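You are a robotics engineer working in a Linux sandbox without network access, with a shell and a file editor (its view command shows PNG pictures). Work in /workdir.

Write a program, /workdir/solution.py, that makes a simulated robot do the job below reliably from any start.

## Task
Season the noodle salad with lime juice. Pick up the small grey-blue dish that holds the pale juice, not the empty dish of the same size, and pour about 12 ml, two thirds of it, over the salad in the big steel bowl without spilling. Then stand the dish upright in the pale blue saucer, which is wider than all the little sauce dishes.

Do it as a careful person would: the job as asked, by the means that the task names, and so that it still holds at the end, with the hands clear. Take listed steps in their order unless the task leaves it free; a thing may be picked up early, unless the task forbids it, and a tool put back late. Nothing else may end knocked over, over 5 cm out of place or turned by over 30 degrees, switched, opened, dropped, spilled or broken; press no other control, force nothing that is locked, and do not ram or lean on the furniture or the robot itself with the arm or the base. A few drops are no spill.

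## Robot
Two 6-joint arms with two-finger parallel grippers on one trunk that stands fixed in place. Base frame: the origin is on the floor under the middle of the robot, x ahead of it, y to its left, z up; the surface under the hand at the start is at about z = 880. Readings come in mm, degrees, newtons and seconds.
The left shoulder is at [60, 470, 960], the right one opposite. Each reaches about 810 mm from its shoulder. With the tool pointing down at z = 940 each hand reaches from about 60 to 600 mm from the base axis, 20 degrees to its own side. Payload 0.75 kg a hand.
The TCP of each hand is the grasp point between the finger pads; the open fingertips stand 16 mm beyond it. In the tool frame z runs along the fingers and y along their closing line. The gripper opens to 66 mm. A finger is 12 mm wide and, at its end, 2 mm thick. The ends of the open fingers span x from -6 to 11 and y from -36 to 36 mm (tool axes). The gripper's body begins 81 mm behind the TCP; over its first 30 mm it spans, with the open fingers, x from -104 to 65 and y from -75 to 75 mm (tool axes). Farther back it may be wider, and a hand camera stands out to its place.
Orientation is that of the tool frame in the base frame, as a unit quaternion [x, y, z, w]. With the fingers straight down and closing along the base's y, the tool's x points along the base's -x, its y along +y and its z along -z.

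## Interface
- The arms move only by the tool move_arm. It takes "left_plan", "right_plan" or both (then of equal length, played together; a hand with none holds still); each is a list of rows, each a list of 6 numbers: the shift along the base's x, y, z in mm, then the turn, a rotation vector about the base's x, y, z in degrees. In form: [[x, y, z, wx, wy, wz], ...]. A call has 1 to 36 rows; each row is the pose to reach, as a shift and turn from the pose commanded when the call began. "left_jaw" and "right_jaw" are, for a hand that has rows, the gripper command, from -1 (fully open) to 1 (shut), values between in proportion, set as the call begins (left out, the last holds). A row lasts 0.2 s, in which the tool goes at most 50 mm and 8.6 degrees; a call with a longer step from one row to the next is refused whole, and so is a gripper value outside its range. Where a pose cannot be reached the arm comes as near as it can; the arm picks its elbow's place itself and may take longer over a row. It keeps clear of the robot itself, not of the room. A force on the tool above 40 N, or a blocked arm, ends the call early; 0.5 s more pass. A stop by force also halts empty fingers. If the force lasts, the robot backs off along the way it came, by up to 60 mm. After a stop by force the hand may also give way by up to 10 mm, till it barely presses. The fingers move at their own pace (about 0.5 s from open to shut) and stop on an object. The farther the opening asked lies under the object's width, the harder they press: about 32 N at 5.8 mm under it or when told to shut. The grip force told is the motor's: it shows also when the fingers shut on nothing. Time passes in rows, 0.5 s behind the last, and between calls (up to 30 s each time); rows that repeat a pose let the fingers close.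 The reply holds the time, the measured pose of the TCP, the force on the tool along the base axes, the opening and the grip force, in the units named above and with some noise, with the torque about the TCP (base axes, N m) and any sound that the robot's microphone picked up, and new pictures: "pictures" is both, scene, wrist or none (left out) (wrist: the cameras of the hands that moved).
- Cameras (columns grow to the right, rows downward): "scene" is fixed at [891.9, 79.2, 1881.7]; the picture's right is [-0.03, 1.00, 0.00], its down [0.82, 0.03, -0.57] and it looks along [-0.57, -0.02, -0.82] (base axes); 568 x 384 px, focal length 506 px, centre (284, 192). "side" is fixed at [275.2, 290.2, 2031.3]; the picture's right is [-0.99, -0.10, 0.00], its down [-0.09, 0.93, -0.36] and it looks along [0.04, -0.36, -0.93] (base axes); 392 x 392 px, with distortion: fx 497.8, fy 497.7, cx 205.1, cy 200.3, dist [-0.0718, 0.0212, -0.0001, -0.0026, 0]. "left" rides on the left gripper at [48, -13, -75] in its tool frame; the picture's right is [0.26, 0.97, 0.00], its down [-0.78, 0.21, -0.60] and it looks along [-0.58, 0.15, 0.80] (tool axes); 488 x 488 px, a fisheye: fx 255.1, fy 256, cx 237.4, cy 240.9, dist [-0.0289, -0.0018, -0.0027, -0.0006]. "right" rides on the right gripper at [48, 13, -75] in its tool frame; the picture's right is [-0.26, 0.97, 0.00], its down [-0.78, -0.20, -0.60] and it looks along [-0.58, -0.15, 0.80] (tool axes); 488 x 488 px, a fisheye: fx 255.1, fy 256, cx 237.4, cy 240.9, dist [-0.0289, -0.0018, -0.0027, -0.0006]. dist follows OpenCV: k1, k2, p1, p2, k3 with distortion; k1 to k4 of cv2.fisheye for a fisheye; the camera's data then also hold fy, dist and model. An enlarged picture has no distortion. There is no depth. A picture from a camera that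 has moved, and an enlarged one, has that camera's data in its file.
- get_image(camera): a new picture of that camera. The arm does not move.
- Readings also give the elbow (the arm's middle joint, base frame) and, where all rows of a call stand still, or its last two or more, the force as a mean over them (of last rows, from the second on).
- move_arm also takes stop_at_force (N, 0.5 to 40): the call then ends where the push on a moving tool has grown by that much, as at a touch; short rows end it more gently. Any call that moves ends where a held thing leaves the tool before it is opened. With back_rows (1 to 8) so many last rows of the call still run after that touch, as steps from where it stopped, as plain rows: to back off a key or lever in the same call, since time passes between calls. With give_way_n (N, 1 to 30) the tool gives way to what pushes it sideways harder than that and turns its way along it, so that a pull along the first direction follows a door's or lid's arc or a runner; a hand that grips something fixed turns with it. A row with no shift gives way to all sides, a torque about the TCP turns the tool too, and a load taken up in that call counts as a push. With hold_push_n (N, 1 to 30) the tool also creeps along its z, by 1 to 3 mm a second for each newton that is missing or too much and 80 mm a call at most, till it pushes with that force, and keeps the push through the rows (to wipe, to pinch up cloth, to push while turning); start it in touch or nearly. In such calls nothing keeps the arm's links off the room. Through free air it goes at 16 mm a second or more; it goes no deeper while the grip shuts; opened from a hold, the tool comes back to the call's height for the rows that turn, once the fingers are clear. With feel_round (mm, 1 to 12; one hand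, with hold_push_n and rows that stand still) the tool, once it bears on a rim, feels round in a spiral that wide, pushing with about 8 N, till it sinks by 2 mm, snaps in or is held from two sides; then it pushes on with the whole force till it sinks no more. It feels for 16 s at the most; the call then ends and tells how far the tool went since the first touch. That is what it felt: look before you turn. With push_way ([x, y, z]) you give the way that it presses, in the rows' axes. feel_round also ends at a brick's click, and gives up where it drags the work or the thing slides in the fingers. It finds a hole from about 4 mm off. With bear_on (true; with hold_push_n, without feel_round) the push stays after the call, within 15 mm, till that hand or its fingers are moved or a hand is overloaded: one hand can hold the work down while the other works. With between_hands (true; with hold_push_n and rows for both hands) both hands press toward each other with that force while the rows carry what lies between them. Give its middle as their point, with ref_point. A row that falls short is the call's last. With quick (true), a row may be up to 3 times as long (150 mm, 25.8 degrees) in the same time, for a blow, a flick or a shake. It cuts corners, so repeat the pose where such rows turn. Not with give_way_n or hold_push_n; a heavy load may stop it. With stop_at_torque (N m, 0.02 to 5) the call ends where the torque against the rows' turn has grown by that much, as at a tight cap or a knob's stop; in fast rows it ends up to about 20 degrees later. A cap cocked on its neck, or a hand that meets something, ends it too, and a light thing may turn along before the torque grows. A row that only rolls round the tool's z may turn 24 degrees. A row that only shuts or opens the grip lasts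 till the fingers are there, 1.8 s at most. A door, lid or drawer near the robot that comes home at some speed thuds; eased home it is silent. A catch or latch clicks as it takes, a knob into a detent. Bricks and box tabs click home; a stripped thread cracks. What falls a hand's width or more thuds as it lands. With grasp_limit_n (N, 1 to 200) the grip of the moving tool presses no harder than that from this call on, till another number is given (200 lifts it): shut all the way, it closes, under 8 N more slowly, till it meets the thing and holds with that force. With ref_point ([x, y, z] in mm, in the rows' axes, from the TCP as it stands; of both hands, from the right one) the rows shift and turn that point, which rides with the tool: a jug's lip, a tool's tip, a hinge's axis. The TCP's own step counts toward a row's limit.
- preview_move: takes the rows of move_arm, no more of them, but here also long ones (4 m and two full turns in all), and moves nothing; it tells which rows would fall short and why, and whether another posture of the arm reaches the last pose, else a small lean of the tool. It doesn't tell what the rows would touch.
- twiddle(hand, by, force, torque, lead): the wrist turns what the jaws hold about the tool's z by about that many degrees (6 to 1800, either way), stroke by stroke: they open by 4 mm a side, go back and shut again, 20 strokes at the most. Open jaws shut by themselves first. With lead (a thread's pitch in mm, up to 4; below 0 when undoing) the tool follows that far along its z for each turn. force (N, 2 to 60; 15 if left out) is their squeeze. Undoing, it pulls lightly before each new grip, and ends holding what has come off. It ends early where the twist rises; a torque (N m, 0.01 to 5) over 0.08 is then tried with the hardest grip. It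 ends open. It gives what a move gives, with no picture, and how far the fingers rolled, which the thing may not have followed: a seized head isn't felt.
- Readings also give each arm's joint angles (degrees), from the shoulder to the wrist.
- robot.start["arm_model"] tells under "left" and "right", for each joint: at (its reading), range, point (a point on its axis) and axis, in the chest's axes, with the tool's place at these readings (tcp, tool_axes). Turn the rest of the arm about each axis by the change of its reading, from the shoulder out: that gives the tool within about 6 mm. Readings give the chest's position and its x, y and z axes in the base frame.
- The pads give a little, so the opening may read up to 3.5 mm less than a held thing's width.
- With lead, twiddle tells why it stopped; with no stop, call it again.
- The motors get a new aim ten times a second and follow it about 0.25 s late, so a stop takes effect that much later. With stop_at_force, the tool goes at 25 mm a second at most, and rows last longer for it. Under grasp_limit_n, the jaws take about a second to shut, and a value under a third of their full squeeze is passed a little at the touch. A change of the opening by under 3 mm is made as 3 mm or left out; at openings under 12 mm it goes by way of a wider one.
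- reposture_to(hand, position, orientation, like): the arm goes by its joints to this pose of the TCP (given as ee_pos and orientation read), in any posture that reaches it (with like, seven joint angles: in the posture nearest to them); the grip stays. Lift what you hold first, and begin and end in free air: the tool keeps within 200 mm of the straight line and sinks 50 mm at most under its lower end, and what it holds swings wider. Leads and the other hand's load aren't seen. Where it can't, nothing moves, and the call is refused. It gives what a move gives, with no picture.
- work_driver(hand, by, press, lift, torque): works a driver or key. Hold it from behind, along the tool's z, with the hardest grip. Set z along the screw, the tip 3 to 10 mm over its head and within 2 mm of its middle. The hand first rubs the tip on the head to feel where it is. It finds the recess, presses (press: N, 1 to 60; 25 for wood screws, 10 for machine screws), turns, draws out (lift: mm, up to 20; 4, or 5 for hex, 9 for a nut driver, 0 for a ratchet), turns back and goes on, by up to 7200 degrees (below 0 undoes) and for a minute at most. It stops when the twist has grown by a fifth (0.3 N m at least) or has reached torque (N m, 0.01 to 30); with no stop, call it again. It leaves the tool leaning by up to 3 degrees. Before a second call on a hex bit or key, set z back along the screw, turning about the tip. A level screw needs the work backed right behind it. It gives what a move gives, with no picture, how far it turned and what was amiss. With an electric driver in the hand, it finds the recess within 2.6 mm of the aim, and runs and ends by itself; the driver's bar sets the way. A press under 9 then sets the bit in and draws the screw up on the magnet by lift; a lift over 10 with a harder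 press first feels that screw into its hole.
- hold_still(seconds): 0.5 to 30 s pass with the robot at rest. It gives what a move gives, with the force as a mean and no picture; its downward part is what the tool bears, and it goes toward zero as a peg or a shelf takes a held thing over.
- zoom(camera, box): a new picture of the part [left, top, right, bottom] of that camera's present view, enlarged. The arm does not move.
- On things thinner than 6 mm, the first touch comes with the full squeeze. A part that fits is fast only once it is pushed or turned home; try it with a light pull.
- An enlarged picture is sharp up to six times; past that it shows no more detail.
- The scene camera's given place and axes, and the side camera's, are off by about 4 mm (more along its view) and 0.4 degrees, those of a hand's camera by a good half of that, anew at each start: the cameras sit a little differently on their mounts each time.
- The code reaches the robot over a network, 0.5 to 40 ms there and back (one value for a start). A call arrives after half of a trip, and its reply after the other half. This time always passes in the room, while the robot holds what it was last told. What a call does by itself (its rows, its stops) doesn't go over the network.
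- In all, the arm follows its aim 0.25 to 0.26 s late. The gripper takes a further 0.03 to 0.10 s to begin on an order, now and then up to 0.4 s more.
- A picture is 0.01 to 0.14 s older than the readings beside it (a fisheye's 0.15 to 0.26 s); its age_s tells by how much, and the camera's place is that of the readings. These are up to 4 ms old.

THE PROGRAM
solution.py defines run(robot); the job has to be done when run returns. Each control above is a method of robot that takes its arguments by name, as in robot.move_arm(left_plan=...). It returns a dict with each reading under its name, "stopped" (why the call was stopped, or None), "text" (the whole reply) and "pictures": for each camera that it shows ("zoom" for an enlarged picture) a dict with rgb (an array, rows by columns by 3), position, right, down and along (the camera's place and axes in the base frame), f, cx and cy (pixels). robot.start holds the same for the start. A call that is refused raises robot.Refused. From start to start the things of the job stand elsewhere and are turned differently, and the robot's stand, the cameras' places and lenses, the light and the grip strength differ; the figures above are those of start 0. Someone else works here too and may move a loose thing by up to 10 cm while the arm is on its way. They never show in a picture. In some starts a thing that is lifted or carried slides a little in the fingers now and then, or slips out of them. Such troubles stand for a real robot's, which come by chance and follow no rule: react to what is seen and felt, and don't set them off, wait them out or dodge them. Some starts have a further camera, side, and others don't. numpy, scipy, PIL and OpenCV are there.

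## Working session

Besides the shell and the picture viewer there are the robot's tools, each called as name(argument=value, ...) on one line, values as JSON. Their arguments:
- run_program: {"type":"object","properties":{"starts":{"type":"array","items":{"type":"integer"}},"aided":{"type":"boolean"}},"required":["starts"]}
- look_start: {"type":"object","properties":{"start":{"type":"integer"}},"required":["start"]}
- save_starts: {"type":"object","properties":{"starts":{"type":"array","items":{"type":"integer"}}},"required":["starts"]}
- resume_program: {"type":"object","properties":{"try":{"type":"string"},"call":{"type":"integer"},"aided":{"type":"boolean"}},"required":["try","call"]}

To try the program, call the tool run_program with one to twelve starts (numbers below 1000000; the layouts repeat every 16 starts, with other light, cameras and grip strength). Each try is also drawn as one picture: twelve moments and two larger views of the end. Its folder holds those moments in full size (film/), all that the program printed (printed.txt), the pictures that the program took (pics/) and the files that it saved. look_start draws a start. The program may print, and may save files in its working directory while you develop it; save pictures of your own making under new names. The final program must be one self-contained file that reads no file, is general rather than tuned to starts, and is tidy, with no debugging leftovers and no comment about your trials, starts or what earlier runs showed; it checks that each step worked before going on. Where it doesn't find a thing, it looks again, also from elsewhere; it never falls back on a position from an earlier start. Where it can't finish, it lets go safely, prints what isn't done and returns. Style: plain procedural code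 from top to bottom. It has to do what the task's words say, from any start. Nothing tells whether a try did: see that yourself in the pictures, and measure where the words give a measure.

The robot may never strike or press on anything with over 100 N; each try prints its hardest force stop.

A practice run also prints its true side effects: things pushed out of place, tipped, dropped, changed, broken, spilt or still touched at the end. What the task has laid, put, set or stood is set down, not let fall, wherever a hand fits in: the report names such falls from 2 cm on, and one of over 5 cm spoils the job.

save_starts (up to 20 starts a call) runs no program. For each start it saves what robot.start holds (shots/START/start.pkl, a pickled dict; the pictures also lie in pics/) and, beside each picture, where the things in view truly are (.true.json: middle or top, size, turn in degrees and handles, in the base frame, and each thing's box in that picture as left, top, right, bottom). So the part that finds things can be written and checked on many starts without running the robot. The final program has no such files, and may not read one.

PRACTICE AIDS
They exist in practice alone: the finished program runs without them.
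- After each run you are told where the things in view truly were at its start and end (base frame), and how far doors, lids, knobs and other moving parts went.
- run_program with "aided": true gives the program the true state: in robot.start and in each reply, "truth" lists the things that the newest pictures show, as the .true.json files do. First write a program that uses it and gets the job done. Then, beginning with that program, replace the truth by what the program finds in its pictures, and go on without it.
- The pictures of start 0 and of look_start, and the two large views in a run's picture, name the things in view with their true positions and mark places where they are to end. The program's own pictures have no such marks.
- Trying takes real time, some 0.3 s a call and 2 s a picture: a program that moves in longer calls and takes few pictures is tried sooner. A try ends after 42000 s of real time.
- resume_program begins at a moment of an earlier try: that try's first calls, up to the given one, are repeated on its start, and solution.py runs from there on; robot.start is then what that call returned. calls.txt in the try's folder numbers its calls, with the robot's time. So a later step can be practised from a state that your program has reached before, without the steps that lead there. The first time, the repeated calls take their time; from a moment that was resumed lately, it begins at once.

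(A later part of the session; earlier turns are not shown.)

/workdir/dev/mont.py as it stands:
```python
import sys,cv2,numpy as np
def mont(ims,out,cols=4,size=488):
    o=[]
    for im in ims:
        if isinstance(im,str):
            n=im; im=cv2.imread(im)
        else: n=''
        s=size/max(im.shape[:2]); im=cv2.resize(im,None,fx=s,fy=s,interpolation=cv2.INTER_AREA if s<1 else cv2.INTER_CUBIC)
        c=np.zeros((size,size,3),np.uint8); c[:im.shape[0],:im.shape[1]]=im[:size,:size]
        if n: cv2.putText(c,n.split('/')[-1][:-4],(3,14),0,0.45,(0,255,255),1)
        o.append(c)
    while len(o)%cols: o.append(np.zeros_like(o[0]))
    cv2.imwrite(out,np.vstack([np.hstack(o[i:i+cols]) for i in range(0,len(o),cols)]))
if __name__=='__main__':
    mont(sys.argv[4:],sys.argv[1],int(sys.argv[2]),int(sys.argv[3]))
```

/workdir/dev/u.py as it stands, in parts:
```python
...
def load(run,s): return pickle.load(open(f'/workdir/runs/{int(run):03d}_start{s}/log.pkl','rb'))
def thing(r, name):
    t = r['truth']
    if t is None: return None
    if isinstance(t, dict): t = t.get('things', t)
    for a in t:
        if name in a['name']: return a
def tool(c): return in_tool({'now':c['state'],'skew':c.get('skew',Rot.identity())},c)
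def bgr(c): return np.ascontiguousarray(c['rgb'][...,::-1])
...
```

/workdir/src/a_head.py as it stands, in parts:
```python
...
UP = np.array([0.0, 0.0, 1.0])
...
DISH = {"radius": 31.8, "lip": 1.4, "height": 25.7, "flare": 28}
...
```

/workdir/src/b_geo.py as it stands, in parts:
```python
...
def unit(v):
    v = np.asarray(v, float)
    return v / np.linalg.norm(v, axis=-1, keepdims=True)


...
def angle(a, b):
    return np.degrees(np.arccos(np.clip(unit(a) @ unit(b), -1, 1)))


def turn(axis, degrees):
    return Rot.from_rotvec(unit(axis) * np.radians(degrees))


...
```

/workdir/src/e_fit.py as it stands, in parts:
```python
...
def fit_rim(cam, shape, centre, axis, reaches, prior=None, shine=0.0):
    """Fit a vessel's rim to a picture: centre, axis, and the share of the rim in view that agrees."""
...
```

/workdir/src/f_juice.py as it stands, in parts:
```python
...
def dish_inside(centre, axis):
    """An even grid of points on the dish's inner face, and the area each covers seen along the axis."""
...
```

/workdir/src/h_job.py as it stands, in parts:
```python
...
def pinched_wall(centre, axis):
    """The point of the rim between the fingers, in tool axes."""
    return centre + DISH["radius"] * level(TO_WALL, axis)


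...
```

```bash
cd /workdir && cat src/z_x3.py src/z_x4.py; cd dev; ls; cat s.py u.py x7.py x8.py x10.py x11.py; ls ../runs ../runs/012 ../runs/012/* | head -50
```

```text
def job(arm):
    pictures = arm["robot"].start["pictures"]
    arm["overview"] = [placed(arm, pictures[name], name) for name in ("scene", "side") if name in pictures]
    bowl = sightings(arm, arm["overview"], BOWL)[0]
    calibrate_camera(arm, bowl)
    dish = pick_up(arm, bowl)
    k = int(thing(arm['robot'].start, 'lime')['yaw']) % 360
    top = OPT[min(OPT, key=lambda a: abs(a - k))]
    keep('note', f'  ! top {top}')
    def view(place, attempt):
        return pour_pose(arm, place, max(shortfall(arm, place, [(0, 75)]), 70) + 35 * attempt, 0, 75)[:2]
    if top:
        bowl = seek(arm, BOWL, "salad bowl", view)
        short = shortfall(arm, bowl, [(0, 30), (13, 0), (35, 0)])
        for tilt, rise in ((0, 30), (12, 8)):
            bowl, tilt, left = tip_dish(arm, bowl, short, tilt, rise, 6, 3)
        for tilt in list(range(17, top - 1, 3)) + [top]:
            bowl, tilt, left = tip_dish(arm, bowl, short, tilt, 0, 3, 12)
        tip_dish(arm, bowl, short, 0, 30, 8, 3)
        tip_dish(arm, bowl, short, 0, 30, 8, 15)
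        tip_dish(arm, bowl, short, 0, 30, 8, 15)
        travel(arm, *view(bowl, 0), speed=60)
    place = np.r_[bowl[0] - 30, bowl[1] - 290, bowl[2]]
    travel(arm, *pour_pose(arm, place, 0, 0, 75)[:2])
    check_hold(arm, 'after')
    for tilt, rise in ((10, 0), (45, 0), (85, 30)):
        p, R, lip = pour_pose(arm, place, 0, tilt, rise)
        travel(arm, p, R, speed=40, spin=10, point=lip, hold=10)
    check_hold(arm, 'dump')
def thing(r, name):
    return [a for a in r['truth'] if name in a['name']][0]
def gauge(arm, tag):
    centre, axis = arm["dish"]
    near = in_tool(arm, close_up(arm, arm["lens"], centre, 44, "g_z"))
    fits = [fit_rim(near, DISH, centre + [0, 0, slide], axis, (5, 3, 1.5, 0.8), pinch_prior, 0.4) for slide in (0, 6, 12)]
    centre, axis, share = max(fits, key=lambda fit: fit[2])
    r = arm['now']
    keep("note", f"G {tag} t {r['time_s']} depth {TIP[2] - pinched_wall(centre, axis)[2]:.1f} x {centre[0]:.1f} nx {axis[0]:.3f} q {share:.2f} w {r['right_grip_width']} f {r['right_grip_force']} {r.get('heard') or ''}")
    if share > .45: arm["dish"] = centre, axis
def job(arm):
    pictures = arm["robot"].start["pictures"]
    arm["overview"] = [placed(arm, pictures[name], name) for name in ("scene", "side") if name in pictures]
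    bowl = sightings(arm, arm["overview"], BOWL)[0]
    calibrate_camera(arm, bowl)
    arm["lens"] = in_tool(arm, look(arm))
    dish = pick_up(arm, bowl)
    side = pinch_side(arm, dish, bowl)
    top = dish + 135 * UP
    gauge(arm, 'top')
    arm["now"] = arm["robot"].hold_still(seconds=10); gauge(arm, 'still')
    for k in (1, 2, 3, 2, 1, 0):
        travel(arm, *carry_pose(arm, top + [0, 60 * k, 0], side)); gauge(arm, 'y60')
    for a in (-30, 0, -30, 0):
        travel(arm, *carry_pose(arm, top, turn(UP, a).apply(side))); gauge(arm, 'roll')
    for k in (1, 0):
        travel(arm, *carry_pose(arm, top + [0, 250 * k, 0], side)); gauge(arm, 'y250')
    for k in (1, 0):
        travel(arm, *carry_pose(arm, top - [0, 0, 90 * k], side), speed=60); gauge(arm, 'z90')
    for k in (1, 0):
        travel(arm, *carry_pose(arm, top + [0, 250 * k, 0], side)); gauge(arm, 'y250')
def run(robot):
    keep("start", robot.start)
    arm = new_arm(robot)
    try:
        job(arm)
    except Exception as x:
        print(str(x)[:80])
    pickle.dump(LOG, open('log.pkl', 'wb'))
cal.py
e1.py
e2.py
e2f.py
e3.py
e4.py
e5.py
e6.py
fit.py
g.py
geo.py
geo_body.py
kin.py
lib0.py
m.png
m_left0.png
m_left1.png
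m_right0.png
m_right1.png
m_scene0.png
m_scene1.png
m_side0.png
m_side1.png
mont.py
motion.py
p.png
s.py
summ.py
u.py
v1.py
v10.py
v11.py
v12.py
v13.py
v2.py
v3.py
v4.py
v5.py
v6.py
v7.py
v8.py
v9.py
w1.py
w10.py
w11.py
w12.py
w2.py
w3.py
w4.py
w5.py
w6.py
w7.py
w8.py
w9.py
x1.py
x10.py
x11.py
x2.py
x3.py
x4.py
x5.py
x6.py
x7.py
x8.py
x9.py
from u import *
import re,os
def summary(run,s):
    L=load(run,s); notes=[c for t,c in L if t=='note']
    pr=open(f'/workdir/runs/{int(run):03d}_start{s}/printed.txt').read().strip()
    print(f'== {run}/{s}',pr[-300:])
    dep=[(n.split()[0][:3],re.search(r'depth (\S+)',n)[1],re.search(r' q (\S+)',n)[1]) for n in notes if ' depth ' in n]
    print('  depth',' '.join(f'{a if a!="tip" else ""}{b}'+(f'(q{c})' if float(c)<.6 else '') for a,b,c in dep))
    tr=[thing(c,'lime')['tilt'] if thing(c,'lime') else None for t,c in L if t=='tip' and c.get('truth')]
    po=[re.findall(r'-?[\d.]+',n) for n in notes if 'POUR' in n]
    bq=[re.search(r' q (\S+)',n)[1] for n in notes if n.startswith('  bowl')]
    print('  pour ',' | '.join(f'{p[1]}{"/%s"%tr[i] if tr else ""} {float(p[2]):.1f} c{p[3][1:4]} q{bq[i][1:]}' for i,p in enumerate(po)))
    print('  juice',[n.split()[1:] for n in notes if n.startswith('  juice')], 'coarse fits',sum(n.startswith('  coarse') for n in notes),'looks',sum(t=='loc' for t,c in L))
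    for n in notes:
        if n.startswith(('  open','calibrate','  END','  !')): print('  ',n.strip())
    print('  down',' '.join(n.split(' at ')[1] for n in notes if n.startswith('  down')))
if __name__=='__main__':
    run=sys.argv[1]
    for s in sys.argv[2:] or sorted(int(d.split('start')[1]) for d in glob.glob(f'/workdir/runs/{int(run):03d}_start*')): summary(run,s)
import sys,pickle,glob; sys.path.insert(0,'/workdir/dev')
from mont import mont
import numpy as np
for f in sorted(glob.glob('/workdir/src/[a-y]_*.py')): exec(open(f).read())
np.set_printoptions(suppress=True,linewidth=200,precision=2)
def load(run,s): return pickle.load(open(f'/workdir/runs/{int(run):03d}_start{s}/log.pkl','rb'))
def thing(r, name):
    t = r['truth']
    if t is None: return None
    if isinstance(t, dict): t = t.get('things', t)
    for a in t:
        if name in a['name']: return a
def tool(c): return in_tool({'now':c['state'],'skew':c.get('skew',Rot.identity())},c)
def bgr(c): return np.ascontiguousarray(c['rgb'][...,::-1])
def lab(im,t):
    im=im.copy(); cv2.putText(im,t,(4,22),0,.8,(255,0,255),2); return im
if __name__=='__main__':
    for t,c in load(sys.argv[1],sys.argv[2]):
        if t=='note': print(c)
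        elif isinstance(c,dict) and c.get('name')=='right' and not t.endswith('_z') and c.get('truth'):
            d=thing(c,'lime')
            if d: print('     truth',t,d['centre'],d['tilt'],d['foot_top_z'])
from u import *
o=[]
for s in sys.argv[2:]:
    L=load(sys.argv[1],s)
    tz=[c for t,c in L if t=='tip_z']; dz=[c for t,c in L if t=='down_z']; g=lambda k:[c for t,c in L if t==k][-1]
    for nm,c in (('last',tz[-2]),('down',dz[-1]),('free',g('free_z')),('end',g('end_z')),('bowl',g('end_bowl'))): o.append(lab(bgr(c),f'{s} {nm}'))
mont(o,'m.png',5,390)
from u import *
import re
def A(c): return {'now':c['state'],'skew':c['skew'],'dish':c['dish']}
for s in sys.argv[2:]:
    L=load(sys.argv[1],s); S0=np.array(thing(L[0][1],'steel')['centre'])+[195,-289,0]; S0[2]=900
    S=[np.array(re.findall(r'-?[\d.]+',c)[:3],float) for t,c in L if t=='note' and c.startswith('  fine')][-1]
    print(s)
    for t,c in L:
        if t=='down': d=thing(c,'lime')
        if t=='down_z':
            p,R=hand(A(c)); D=p+R.apply(c['dish'][0]); mask_held(A(c),c)
            out=[]
            for pr in (None,lambda C,n:np.r_[n[:2]/.01,(C-S)/[10,10,2]]):
                C,n,q=fit_rim(c,SAUCER,S,UP,(5,3,1.5,.8),pr); out.append(f'{(D-C).round(1)} {angle(n,UP):.1f} q{q:.2f}')
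            print('   true',(d['centre']+np.array([0,0,12.2])-S0).round(1),'old',(D-S).round(1),'new',*out)
        if t in('free_z','end_z'):
            P=spot(c,DISH,S+9.7*UP,25); C,n,q=fit_rim(c,DISH,P[0] if P else S+9.7*UP,UP,(8,5,3,1.5,.8),shine=.4); C2,n2,q2=fit_rim(c,SAUCER,S,UP,(8,5,3,1.5,.8))
            print('  ',t,len(P),(C-C2).round(1),round(angle(n,n2),1),round(q,2),round(q2,2),np.round(measure_juice(c,C,n,n),3).tolist())
from u import *
import u as U, re
def A(c): return {'now':c['state'],'skew':c['skew'],'dish':c['dish']}
LL={s:load(10,s) for s in (0,1,3)}
for U.LF,U.LR,U.GF in ((1,1,0),(1,0,0),(1,0,3),(1,0,6),(1,.5,4),(1,1,4),(.5,0,6)):
  print(U.LF,U.LR,U.GF)
  for s,L in LL.items():
    S=[np.array(re.findall(r'-?[\d.]+',c)[:3],float) for t,c in L if t=='note' and c.startswith('  fine')][-1]; out=[]; zs=[];qs=[]
    for t,c in L:
        if t in('free_z','end_z'):
            C2,n2,q2=fit_rim(c,SAUCER,S,UP,(8,5,3,1.5,.8))
            C,n,q=fit_rim(c,DISH,C2+9.7*n2,n2,(5,3,1.5,.8),shine=.4)
            out.append(f'{(C-C2).round(1)} {angle(n,n2):.1f} q{q:.2f} {np.round(measure_juice(c,C,n,n),2).tolist()}')
        if t in('tip_z','lift1_z','lift2_z','presaucer_z'):
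            C,n,q=max([fit_rim(tool(c),DISH,c['dish'][0]+[0,0,k],c['dish'][1],(5,3,1.5,.8),pinch_prior,.4) for k in (0,6)],key=lambda f:f[2]); zs.append(C[2]); qs.append(q)
    print('  ',s,*out,'| hand sd %.2f q %.2f/%.2f last %.1f'%(np.std(zs[:-1]),np.mean(qs),min(qs),zs[-1]))
from u import *
for s in sys.argv[2:]:
    L=load(sys.argv[1],s); B=np.array(thing(L[0][1],'steel')['centre']); print('start',s); prev=None
    for t,c in L:
        if isinstance(c,dict) and c.get('truth') and t in('loc','tip','after','dump','lift2') and thing(c,'lime'):
            d=thing(c,'lime'); a=np.radians(d['tilt']); low=d['centre'][2]-13.5*np.cos(a)-22*np.sin(a)
            T=[(np.array(x['centre'])-B*[1,1,0]).astype(int).tolist() for x in c['truth'] if 'tomato' in x['name']]
            print('  ',t,c['state']['time_s'],(np.array(d['centre'])-B)[:2],d['tilt'],'low %.0f'%low,sorted(T)[:4])
../runs:
002_start0
003_start0
004_start0
005_start0
006_start0
007_start0
007_start1
007_start10
007_start13
007_start2
007_start27
007_start28
007_start6
008_start0
008_start2
008_start3
008_start5
009_start5
010_start0
010_start1
010_start3
011_start11
011_start4
011_start5
011_start7
011_start8
011_start9
012_start0
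012_start11
012_start5
012_start9ls: cannot access '../runs/012': No such file or directory
ls: cannot access '../runs/012/*': No such file or directory
```

View /workdir/start0/pics/000_scene.png

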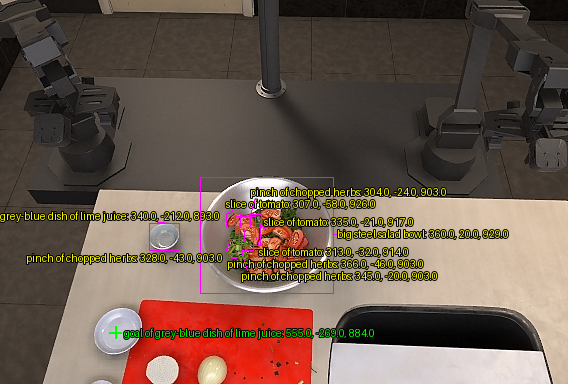

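```bash
cd /workdir/dev && python3 x11.py 11 5 8 | cut -c1-200; ls ../runs/011_start5 ../runs/011_start5/film; python3 -c "
from u import *
L=load(11,5)
for a in L[0][1]['truth']: print(a)
" | cut -c1-330
```

```text
start 5
   loc 6.2 [ -25. -301.] 0 low 880 [[-53, -78, 926], [-47, -52, 914], [-25, -41, 917]]
   loc 9.1 [ -25. -301.] 0 low 880 [[-53, -78, 926], [-47, -52, 914], [-25, -41, 917]]
   loc 11.2 [ -25. -301.] 0 low 880 [[-53, -78, 926], [-47, -52, 914]]
   lift2 28.3 [ -27. -301.] 2 low 1010 [[-53, -78, 926], [-47, -52, 914], [-25, -41, 917]]
   loc 34.2 [-40. -31.] 6 low 1001 [[-75, 4, 921], [-66, 5, 916], [-53, -78, 926], [-47, -52, 914]]
   tip 39.7 [-51.  -4.] 2 low 967 [[-75, 4, 921], [-66, 5, 916], [-53, -78, 926], [-47, -52, 914]]
   tip 44.8 [-52.   1.] 12 low 949 [[-75, 4, 921], [-66, 5, 916], [-53, -78, 926], [-47, -52, 914]]
   tip 50.9 [-53.  -4.] 18 low 943 [[-75, 4, 921], [-66, 5, 916], [-53, -78, 926], [-47, -52, 914]]
   tip 55.6 [-52.  -4.] 21 low 940 [[-75, 4, 921], [-66, 5, 916], [-53, -78, 926], [-47, -52, 914]]
   tip 60.4 [-50.  -4.] 24 low 940 [[-75, 4, 921], [-66, 5, 916], [-53, -78, 926], [-47, -52, 914]]
   tip 65.3 [-51.  -1.] 27 low 944 [[-75, 4, 921], [-66, 5, 916], [-53, -78, 926], [-47, -52, 914]]
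   tip 70.1 [-52.  -4.] 30 low 941 [[-74, -1, 913], [-55, -2, 915], [-50, -74, 920], [-46, -46, 911]]
   tip 77.4 [-47. -13.] 4 low 955 [[-74, -1, 913], [-55, -1, 915], [-49, -74, 920], [-46, -46, 911]]
   tip 81.9 [-46. -11.] 2 low 955 [[-74, -1, 913], [-55, -1, 915], [-49, -74, 920], [-46, -46, 911]]
   tip 86.2 [-46. -12.] 0 low 962 [[-74, -1, 913], [-55, -1, 915], [-49, -74, 920], [-46, -46, 911]]
   after 93.4 [ -59. -258.] 2 low 1011 [[-49, -74, 920], [-46, -46, 911], [0, -67, 916]]
   dump 121.9 [ -31. -272.] 87 low 988 [[-49, -74, 920], [-46, -46, 911], [0, -67, 916]]
start 8
   loc 6.1 [  34. -218.] 0 low 880 [[-53, -78, 926]]
   loc 8.9 [  34. -218.] 0 low 880 [[-53, -78, 926], [-47, -52, 914]]
   loc 11.0 [  34. -218.] 0 low 880 [[-53, -78, 926], [-47, -52, 914]]
   lift2 33.4 [  38. -218.] 1 low 1011 [[-53, -78, 926], [-47, -52, 914]]
   loc 38.1 [-72. -41.] 2 low 1019 [[-75, 4, 921], [-66, 5, 916], [-53, -78, 926], [-47, -52, 914]]
   tip 42.1 [-53.  -6.] 0 low 968 [[-75, 4, 921], [-66, 5, 916], [-53, -78, 926], [-47, -52, 914]]
   tip 46.9 [-51.  -7.] 12 low 944 [[-75, 4, 921], [-66, 5, 916], [-53, -78, 926], [-47, -52, 914]]
   tip 53.2 [-52.  -5.] 17 low 938 [[-75, 4, 921], [-66, 5, 916], [-53, -78, 926], [-47, -52, 914]]
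   tip 58.0 [-55.  -5.] 20 low 938 [[-75, 4, 921], [-66, 5, 916], [-53, -78, 926], [-47, -52, 914]]
   tip 63.1 [-52.  -3.] 23 low 942 [[-75, 4, 921], [-66, 5, 916], [-53, -78, 926], [-47, -52, 914]]
   tip 68.3 [-50.  -5.] 26 low 940 [[-75, 4, 919], [-64, 3, 915], [-50, -76, 921], [-45, -49, 912]]
   tip 73.6 [-51.  -4.] 30 low 943 [[-74, 8, 918], [-63, 5, 914], [-47, -70, 916], [-45, -40, 911]]
   tip 78.6 [-52.  -6.] 33 low 938 [[-74, 8, 918], [-63, 5, 914], [-47, -70, 916], [-45, -40, 911]]
   tip 86.7 [-52.   0.] 1 low 971 [[-74, 8, 918], [-63, 5, 914], [-47, -70, 916], [-45, -40, 911]]
   tip 91.1 [-51.  -3.] 1 low 974 [[-74, 8, 918], [-63, 5, 914], [-47, -70, 916], [-45, -40, 911]]
   tip 95.5 [-51.  -1.] 0 low 976 [[-74, 8, 918], [-63, 5, 914], [-47, -70, 916], [-45, -40, 911]]
   after 102.8 [ -58. -258.] 0 low 1030 [[-47, -70, 916], [-45, -40, 911], [0, -50, 911]]
   dump 132.0 [ -53. -271.] 85 low 963 [[-42, -33, 911], [-37, -65, 911], [2, -53, 911]]
../runs/011_start5:
calls.txt
film
film.png
log.pkl
pics
printed.txt
solution.py

../runs/011_start5/film:
00_0s.png
01_11s.png
02_19s.png
03_34s.png
04_40s.png
05_51s.png
06_60s.png
07_77s.png
08_86s.png
09_99s.png
10_105s.png
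11_122s.png
{'name': 'grey-blue dish of lime juice', 'centre': [335.0, -281.0, 893.0], 'size': [66.0, 66.0, 27.0], 'yaw': -12.0, 'tilt': 0, 'foot_top_z': [880.0, 907.0]}
{'name': 'big steel salad bowl', 'centre': [360.0, 20.0, 929.0], 'size': [278.0, 278.0, 98.0], 'yaw': -90.0, 'tilt': 0, 'foot_top_z': [880.0, 978.0]}
{'name': 'saucer', 'top': [555.0, -269.0, 884.0], 'size': [53.0, 53.0], 'yaw': -90.0}
{'name': 'slice of tomato', 'centre': [307.0, -58.0, 926.0], 'size': [29.0, 34.0, 19.0], 'yaw': -90.0, 'tilt': 7, 'foot_top_z': [914.0, 938.0]}
{'name': 'crumb of minced pork', 'centre': [372.0, -62.0, 914.0], 'size': [10.0, 9.0, 6.0], 'yaw': -87.0, 'tilt': 24, 'foot_top_z': [909.0, 919.0]}
{'name': 'crumb of minced pork', 'centre': [361.0, -57.0, 911.0], 'size': [10.0, 9.0, 5.0], 'yaw': -86.0, 'tilt': 40, 'foot_top_z': [905.0, 918.0]}
{'name': 'strip of chilli', 'centre': [369.0, -59.0, 909.0], 'size': [11.0, 49.0, 3.0], 'yaw': -73.0, 'tilt': 0, 'foot_top_z': [908.0, 911.0]}
{'name': 'crumb of minced pork', 'centre': [352.0, -54.0, 910.0], 'size': [10.0, 7.0, 6.0], 'yaw': -90.0, 'tilt': 10, 'foot_top_z': [906.0, 914.0]}
{'name': 'slice of tomato', 'centre': [313.0, -32.0, 914.0], 'size': [42.0, 47.0, 7.0], 'yaw': -92.0, 'tilt': 10, 'foot_top_z': [905.0, 923.0]}
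{'name': 'strip of chilli', 'centre': [285.0, -26.0, 918.0], 'size': [38.0, 19.0, 3.0], 'yaw': -78.0, 'tilt': 55, 'foot_top_z': [902.0, 933.0]}
{'name': 'pinch of chopped herbs', 'centre': [328.0, -43.0, 903.0], 'size': [38.0, 40.0, 11.0], 'yaw': -90.0, 'tilt': 0, 'foot_top_z': [897.0, 908.0]}
{'name': 'pinch of chopped herbs', 'centre': [366.0, -46.0, 903.0], 'size': [35.0, 39.0, 11.0], 'yaw': -90.0, 'tilt': 0, 'foot_top_z': [897.0, 908.0]}
{'name': 'crumb of minced pork', 'centre': [382.0, -43.0, 911.0], 'size': [9.0, 10.0, 6.0], 'yaw': -90.0, 'tilt': 12, 'foot_top_z': [906.0, 915.0]}
{'name': 'slice of tomato', 'centre': [335.0, -21.0, 917.0], 'size': [48.0, 48.0, 7.0], 'yaw': -91.0, 'tilt': 11, 'foot_top_z': [907.0, 927.0]}
{'name': 'pale blue saucer', 'centre': [555.0, -269.0, 891.0], 'size': [94.0, 94.0, 21.0], 'yaw': -90.0, 'tilt': 1, 'foot_top_z': [880.0, 903.0]}
{'name': 'pinch of chopped herbs', 'centre': [304.0, -24.0, 903.0], 'size': [41.0, 42.0, 11.0], 'yaw': -90.0, 'tilt': 0, 'foot_top_z': [897.0, 908.0]}
```

```bash
cd /workdir/dev && python3 -c "
from u import *
for run,s in ((11,5),(11,8),(10,3)):
  L=load(run,s); B=np.array(thing(L[0][1],'steel')['centre'])*[1,1,0]
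  seen={}
  for t,c in L:
    if isinstance(c,dict) and c.get('truth'):
      for x in c['truth']:
        if 'tomato' in x['name']:
          k=tuple((np.array(x['centre'])-B).astype(int).tolist())
          seen.setdefault(k,(t,c.get('state',c).get('time_s'),x['size'],x['foot_top_z']))
  print(run,s)
  for k,v in seen.items():
    if v[1]<42 or run==11 and s==5: print('  ',k,v)
L=load(11,5)
T=[c for t,c in L if t=='tip']; lo=[c for t,c in L if t=='loc']; af=[c for t,c in L if t=='after']
mont([bgr(lo[-1]),bgr(T[0]),bgr(T[5]),bgr(T[6]),bgr(T[7]),bgr(T[9])],'m.png',3,488)
"
```

```text
11 5
   (-53, -78, 926) ('start', 0.0, [29.0, 34.0, 19.0], [914.0, 938.0])
   (-47, -52, 914) ('start', 0.0, [42.0, 47.0, 7.0], [905.0, 923.0])
   (-25, -41, 917) ('start', 0.0, [48.0, 48.0, 7.0], [907.0, 927.0])
   (-75, 4, 921) ('loc', 34.2, [45.0, 30.0, 5.0], [918.0, 924.0])
   (-66, 5, 916) ('loc', 34.2, [45.0, 44.0, 6.0], [912.0, 920.0])
   (-45, -1, 910) ('loc', 34.2, [31.0, 42.0, 5.0], [908.0, 913.0])
   (-31, 28, 919) ('tip', 39.7, [40.0, 32.0, 10.0], [914.0, 924.0])
   (-46, -46, 911) ('tip', 70.1, [42.0, 47.0, 7.0], [908.0, 915.0])
   (-50, -74, 920) ('tip', 70.1, [29.0, 34.0, 19.0], [908.0, 933.0])
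   (-55, -2, 915) ('tip', 70.1, [45.0, 44.0, 6.0], [905.0, 924.0])
   (-74, -1, 913) ('tip', 70.1, [45.0, 30.0, 5.0], [906.0, 920.0])
   (-14, -6, 916) ('tip', 70.1, [31.0, 42.0, 5.0], [906.0, 925.0])
   (-49, -74, 920) ('tip', 77.4, [29.0, 34.0, 19.0], [907.0, 933.0])
   (-55, -1, 915) ('tip', 77.4, [45.0, 44.0, 6.0], [905.0, 925.0])
   (-14, -7, 915) ('tip', 77.4, [31.0, 42.0, 5.0], [905.0, 925.0])
   (0, -67, 916) ('after', 93.4, [48.0, 48.0, 7.0], [906.0, 926.0])
11 8
   (-53, -78, 926) ('start', 0.0, [29.0, 34.0, 19.0], [914.0, 938.0])
   (-47, -52, 914) ('start', 0.0, [42.0, 47.0, 7.0], [905.0, 923.0])
   (-25, -41, 917) ('start', 0.0, [48.0, 48.0, 7.0], [907.0, 927.0])
   (-75, 4, 921) ('loc', 38.1, [45.0, 30.0, 5.0], [918.0, 924.0])
   (-66, 5, 916) ('loc', 38.1, [45.0, 44.0, 6.0], [912.0, 920.0])
   (-45, -1, 910) ('loc', 38.1, [31.0, 42.0, 5.0], [908.0, 913.0])
10 3
   (-53, -78, 926) ('start', 0.0, [29.0, 34.0, 19.0], [914.0, 938.0])
   (-47, -52, 914) ('start', 0.0, [42.0, 47.0, 7.0], [905.0, 923.0])
   (-25, -41, 917) ('start', 0.0, [48.0, 48.0, 7.0], [907.0, 927.0])
   (-75, 4, 921) ('loc', 34.4, [45.0, 30.0, 5.0], [918.0, 924.0])
   (-66, 5, 916) ('loc', 34.4, [45.0, 44.0, 6.0], [912.0, 920.0])
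   (-45, -1, 910) ('loc', 34.4, [31.0, 42.0, 5.0], [908.0, 913.0])
   (-31, 28, 919) ('loc', 34.4, [40.0, 32.0, 10.0], [914.0, 924.0])
```

View /workdir/dev/m.png

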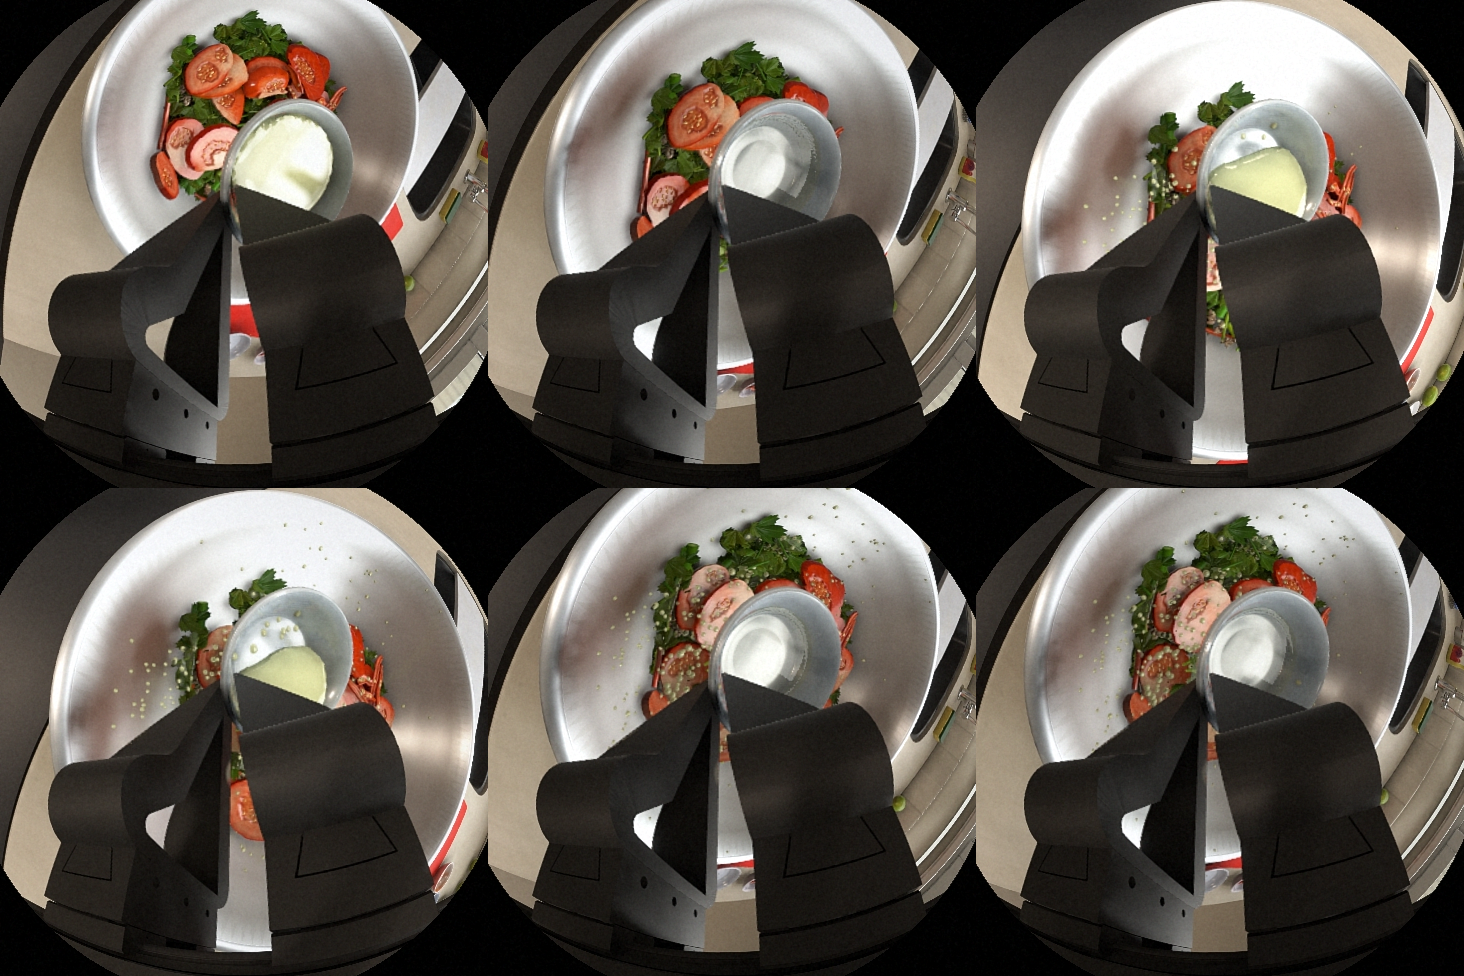

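```bash
cd /workdir/dev && python3 - <<'E'
from u import *
import re
for s in (0,5,9,11):
    L=load(12,s); N=[c for t,c in L if t=='note']
    print(s,' '.join(re.search(r'depth (\S+)',n)[1] for n in N if 'depth' in n), '| w',' '.join(re.search(r' w (\S+)',n)[1] for n in N if 'depth' in n))
E
python3 s.py 11 | grep -E "==|depth|pour" | cut -c1-330; python3 u.py 10 3 | grep -v -E "coarse|truth" | cut -c1-170 | tail -42
```

```text
0 15.7 13.7 14.4 14.5 14.6 14.6 14.2 13.8 14.4 14.5 14.3 11.9 12.7 13.0 12.6 8.9 9.6 8.1 9.3 6.5 7.1 | w 3.1 3.1 3.1 3.1 3.1 3.1 3.1 3.1 3.1 3.1 3.1 2.6 2.6 2.6 2.6 2.6 2.3 2.3 2.3 2.3 2.3
5 16.9 16.4 16.4 16.3 16.5 16.7 16.5 16.7 16.6 16.2 16.6 15.4 16.5 15.4 16.5 17.0 15.9 14.9 15.7 16.7 12.2 | w 3.4 3.1 3.1 3.1 3.1 3.1 3.1 3.1 3.1 3.1 3.1 3.1 3.1 3.1 3.1 3.1 3.1 3.1 3.1 3.1 2.7
9 16.6 15.6 15.6 15.9 14.1 15.9 16.6 14.6 17.4 16.0 15.5 16.7 15.9 17.3 16.6 | w 3.2 3.1 3.1 3.1 3.1 3.1 3.1 3.1 3.1 3.1 3.1 3.1 3.1 2.9 2.9
11 16.7 16.5 11.8 11.9 13.5 12.5 13.9 13.1 13.6 5.9 7.0 9.5 6.6 7.4 5.6 7.0 0.2 | w 3.0 2.6 2.6 2.6 2.6 2.6 2.6 2.6 2.6 2.2 2.2 2.2 2.2 2.2 2.2 2.2 2.2
== 11/4 
  depth shu16.7 lif16.3 lif16.0 aft16.3 dum16.4
  pour  
== 11/5 
  depth shu17.0 lif16.6 lif12.6 13.9 12.9 13.8 13.8 13.7 13.1 12.9 14.3 13.5 13.4 aft9.0 dum10.1
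  pour  2.1/2 21.2 c.05 q.63 | 11.7/12 19.2 c.06 q.49 | 17.3/18 19.0 c.05 q.47 | 20.1/21 13.4 c.07 q.47 | 23.0/24 10.9 c.14 q.54 | 26.4/27 8.2 c.15 q.54 | 29.3/30 5.6 c.15 q.43 | 3.5/4 10.9 c.04 q.44 | 1.1/2 6.2 c.09 q.47 | 0.3/0 10.6 c.04 q.51
== 11/7 
  depth shu17.5 lif17.2 lif17.5 15.7 14.8 15.1 15.3 15.0 14.9 15.8 15.6 16.0 16.2 15.4 aft14.4 dum14.9
  pour  0.4/0 20.8 c.05 q.58 | 11.7/12 17.8 c.07 q.49 | 17.3/17 19.2 c.08 q.49 | 19.7/20 13.1 c.06 q.50 | 22.4/23 11.2 c.13 q.46 | 26.0/27 8.2 c.14 q.46 | 30.0/30 6.1 c.16 q.45 | 30.7/31 5.4 c.16 q.44 | 2.2/2 9.6 c.04 q.56 | 1.1/1 9.6 c.04 q.56 | 0.6/1 9.8 c.04 q.67
== 11/8 
  depth shu16.0 lif15.0 lif14.9 14.9 15.2 15.3 14.8 14.6 14.0 14.7 14.0 14.3 14.5 14.5 aft14.6 dum13.1(q0.37)
  pour  0.1/0 20.9 c.05 q.58 | 11.7/12 18.7 c.08 q.50 | 17.3/17 18.6 c.07 q.46 | 19.8/20 14.3 c.07 q.41 | 22.6/23 11.8 c.12 q.43 | 25.4/26 7.5 c.12 q.43 | 29.7/30 6.3 c.16 q.43 | 32.9/33 5.5 c.15 q.51 | 1.0/1 8.8 c.04 q.50 | 0.5/1 8.9 c.04 q.53 | 0.1/0 8.8 c.04 q.52
== 11/9 ~~^^^^^^^^^^^^^^^^^^^^^^^^^^^^^^^^^^^^^^^^^^^
  depth shu18.3 lif16.3 lif12.4 0.7 1.9 -2.3 -3.3 -3.2 -2.6 -3.5 -3.9 -5.6 -5.6 -5.8
  pour  2.5/3 21.5 c.04 q.60 | 10.0/11 16.3 c.06 q.42 | 15.6/17 18.6 c.05 q.45 | 20.1/21 11.6 c.08 q.47 | 22.8/24 9.3 c.09 q.47 | 26.5/27 7.5 c.09 q.44 | 28.5/30 5.1 c.11 q.48 | 31.0/32 4.6 c.11 q.45 | 1.1/4 9.6 c.03 q.54 | 1.0/3 9.7 c.03 q.66 | 0.6/4 9.3 c.04 q.65
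== 11/11 ^^^^^^^^^^^^^^^^^^^^^^^^^^^^^^^^^^^^^^^^^^^^^
  depth shu16.1 lif14.7 lif14.6 4.8 -0.6
  pour  2.3/2 20.9 c.05 q.67 | 9.7/10 19.4 c.06 q.50
  POUR asked 18.6 tilt 20.5 left 13.23 c 0.072
t 59.6 move [294.1  -8.2 960.4] err [ 0.  -1.2  3.8  0.5 -0.3 -0.2] F [-8.6, -12.3, -2.6] w 3.1 
  tip C [ 2.5 26.8 13.3] n [ 0.007  0.438 -0.899] q 0.74 depth 16.6 w 3.1
  bowl [358.1  23.8 965.3] tilt 0.8 q 0.41
  POUR asked 23.5 tilt 22.4 left 10.97 c 0.141
t 64.6 move [296.1  -8.8 961.1] err [ 1.6  1.7 -0.2  0.2 -0.2 -0.1] F [-9.4, -11.0, -1.5] w 3.1 
  tip C [ 2.1 26.8 12.9] n [ 0.01   0.441 -0.898] q 0.73 depth 17.1 w 3.1
  bowl [363.2  22.3 967.3] tilt 1.6 q 0.31
  POUR asked 25.4 tilt 24.2 left 7.32 c 0.143
t 68.8 move [300.3  -9.4 964.6] err [-1.9 -0.1  1.3  0.   0.4  0.1] F [-8.7, -11.4, -3.4] w 3.1 
  tip C [ 2.2 27.  13.1] n [ 0.007  0.437 -0.899] q 0.74 depth 16.8 w 3.1
  bowl [355.8  26.7 967.5] tilt 2.2 q 0.37
  POUR asked 25.2 tilt 27.6 left 6.91 c 0.154
t 73.0 move [294.3  -6.4 961.1] err [ 0.7 -0.2 -0.  -0.2 -0.1  0.1] F [2.9, 1.2, 5.2] w 3.1 
  tip C [ 2.  27.1 13.9] n [ 0.014  0.433 -0.901] q 0.78 depth 15.9 w 3.1
  bowl [358.7  24.  965.2] tilt 1.2 q 0.35
  POUR asked 28.6 tilt 26.8 left 6.45 c 0.128
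t 79.9 move [293.5  -7.2 986.4] err [-1.1 -1.6 -5.6 -0.8  0.7  0. ] F [-0.6, -2.9, -9.1] w 3.1 
  tip C [ 2.2 26.8 13. ] n [ 0.008  0.448 -0.894] q 0.81 depth 17.3 w 3.1
  bowl [365.2  21.2 968.9] tilt 1.8 q 0.58
  POUR asked 0.0 tilt 2.6 left 10.88 c 0.044
t 82.5 move [ 293.9   -6.7 1030.3] err [ 0.4  0.4 -3.3 -0.6  0.1 -0. ] F [0.5, 0.7, -9.5] w 3.1 
  after C [ 2.3 26.8 13.4] n [ 0.007  0.441 -0.898] q 0.91 depth 16.6 w 3.1
t 91.7 move [ 556.2 -350.4 1040.2] err [-1.6 -2.2  2.5  0.3  0.   0.1] F [-17.5, -3.8, -8.4] w 3.1 
  fine [ 537.4 -272.5  896.6] tilt 3.9 q 0.97
t 95.0 move [ 536.1 -332.2  953.6] err [ 1.1 -1.1  1.3  0.3 -0.6 -0.4] F [3.0, 1.2, 5.9] w 3.1 
  fine [ 548.5 -270.1  892.2] tilt 1.2 q 0.80
  presaucer C [ 1.1 27.2 13.5] n [-0.004  0.449 -0.893] q 0.85 depth 16.8 w 3.1
t 98.8 move [ 521.7 -281.5  928. ] err [-1.7 -1.5 -2.5 -0.4  0.3 -0.2] F [-3.8, -3.1, 2.3] w 3.1 
  down 25 at [-1.7 -1.6 22.3]
t 101.4 move [ 521.7 -281.5  915. ] err [ 0.5  0.3 -0.7  0.   0.3  0.2] F [-1.5, 0.7, 5.8] w 3.1 
  down 12 at [ 0.4  0.5 11.2]
t 103.2 move [ 521.7 -281.5  909. ] err [ 1.1  0.   1.4 -0.1 -0.2 -0.2] F [2.9, 0.0, 6.4] w 3.1 
  down 6 at [ 1.1 -0.1  7.5]
t 105.0 move [ 521.7 -281.5  906. ] err [-0.8 -0.3 -0.3  0.1 -0.1  0.3] F [1.7, 2.3, 5.4] w 3.1 
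  down 3 at [-0.9 -0.1  2.8]
t 106.5 move [ 521.7 -281.5  903. ] err [ 0.9 -1.2  0.6 -0.1 -0.2 -0.2] F [-10.7, -5.0, 2.0] w 3.1 
  down 0 at [ 0.9 -1.3  0.7]
t 108.5 jaws 13 {'grasp_limit_n': 5} w 13.0 f 0.1 p [523.1, -282.4, 903.8] 
t 111.0 move [ 512.5 -286.5  926.1] err [ 0.2  1.2 -2.9 -0.3  0.4  0. ] F [15.4, 7.3, -3.3] w 13.0 
t 113.2 move [ 489.3 -295.6  975.1] err [-2.   0.   0.4  0.1  0.2 -0.1] F [16.8, 8.3, 1.8] w 22.1 
t 114.8 move [ 487.3 -295.6 1035.5] err [ 0.  -0.5  0.1  0.1 -0.   0.5] F [-1.2, 1.1, -9.8] w 22.1 
```

```bash
cd /workdir/dev && python3 - <<'E'
from u import *
pts,area=dish_inside(np.zeros(3),UP)
for h in (0,2,3,4,5):
    row=[]
    for t in (15,18,20,24,28,30,33,36,39,42,45):
        up=turn([0,1,0],t).apply(UP)
        s=-30.2*np.sin(np.radians(t))+h
        row.append(np.maximum(s-pts@up,0).sum()*area/up[2]/1000)
    print(h,np.round(row,1))
def A(c): return {'now':c['state'],'skew':c['skew'],'dish':c['dish']}
import re
for run,ss in ((10,(0,1,3)),(11,(4,5,7,8,9,11)),(12,(0,5,9,11))):
  for s in ss:
    L=load(run,s)
    c=[c for t,c in L if t=='open_z'][0]; n=[x for t,x in L if t=='note' and x.startswith('  open')][0]
    v=np.array(re.findall(r'-?\d+\.\d*',n),float); C,N=v[:3],unit(v[3:])
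    out=[]
    for sh in (0,.4):
        C2,N2,q=fit_rim(tool(c),DISH,C,N,(5,3,1.5,.8),lambda a,b:np.r_[(b-N)/.01,(a-C)/10],sh); out.append(f'{(C2-C).round(1)} {angle(N,N2):.1f} q{q:.2f} d{16-pinched_wall(C2,N2)[2]:.1f}')
    sh=[x for t,x in L if t=='note' and x.startswith('  shut')][0]
    print(run,s,pinched_wall(C,N).round(1),*out,re.search('depth (\S+)',sh)[1])
E
grep -h -i "stopped\|left the" ../runs/011_start9/printed.txt ../runs/012_start11/printed.txt | head -5
```

```text
0 [21.1 17.8 15.7 11.8  8.8  7.6  6.   4.8  3.8  2.9  2.2]
2 [25.9 22.4 20.2 16.  12.4 10.9  9.   7.4  6.1  5.   4. ]
3 [28.4 24.9 22.6 18.2 14.4 12.7 10.6  8.9  7.4  6.2  5.2]
4 [31.  27.4 25.  20.6 16.5 14.7 12.4 10.5  8.9  7.6  6.4]
5 [33.6 29.9 27.5 23.  18.7 16.9 14.4 12.3 10.5  9.1  7.8]
10 0 [2.9 0.4 1.7] [0.8 1.2 0.2] 0.3 q0.98 d14.0 [0.8 1.2 0.1] 0.3 q0.92 d14.1 15.6
10 1 [0.3 0.8 0.1] [-0.6 -0.2  0.1] 0.2 q1.00 d15.7 [-0.6 -0.2  0.1] 0.1 q0.96 d15.7 18.7
10 3 [2.4 0.2 0. ] [-1.2  0.5  0.5] 0.3 q0.95 d15.5 [-1.3  0.4  0.7] 0.2 q0.84 d15.2 17.2
11 4 [ 1.5 -1.8  1. ] [-0.5 -0.3  0.1] 0.2 q1.00 d14.9 [-0.5 -0.4  0. ] 0.2 q0.98 d15.0 16.7
11 5 [ 1.2 -1.5  0.3] [0.5 0.5 0.2] 0.3 q0.90 d15.5 [0.5 0.3 0.1] 0.1 q0.84 d15.6 17.0
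11 7 [ 3.5 -1.2 -0.2] [-0.5 -0.  -0.1] 0.2 q0.99 d16.2 [-0.5 -0.1 -0.1] 0.1 q0.90 d16.3 17.5
11 8 [ 1.1 -2.   2.6] [-0.2 -0.3  0.3] 0.1 q0.91 d13.2 [-0.2 -0.4  0.5] 0.3 q0.87 d12.8 16.0
11 9 [ 1.8 -2.   0.8] [-0.1 -0.3  0.2] 0.3 q0.91 d15.1 [-0.2 -0.4  0.3] 0.1 q0.90 d14.9 18.3
11 11 [ 3.8 -3.4  2.5] [0.2 0.1 0.2] 0.3 q0.99 d13.3 [0.2 0.2 0.4] 0.6 q0.99 d13.2 16.1
12 0 [ 1.6 -1.7  1.2] [0.7 1.2 0.6] 0.2 q1.00 d14.1 [0.7 1.1 0.5] 0.3 q0.95 d14.2 15.7
12 5 [ 0.9 -2.2  0.4] [0.4 0.5 0.3] 0.4 q0.91 d15.4 [0.4 0.4 0.2] 0.1 q0.84 d15.4 16.9
12 9 [ 1.5 -1.6  1.3] [-0.4 -0.3  0.5] 0.2 q0.91 d14.2 [-0.4 -0.4  0.6] 0.0 q0.89 d14.0 16.6
12 11 [ 2.  -1.5  1.3] [0.3 0.2 0.2] 0.3 q1.00 d14.6 [0.3 0.3 0.4] 0.7 q1.00 d14.5 16.7
    raise Trouble(f"the arm was stopped: {arm['now']['stopped']}")
<run_path>.Trouble: the arm was stopped: stopped in row 15 (right hand): the held thing left the tool; the commanded pose is now the measured one
the arm was stopped: stopped in row 6 (right hand): the held thing left the tool<stdin>:21: SyntaxWarning: invalid escape sequence '\S'
```

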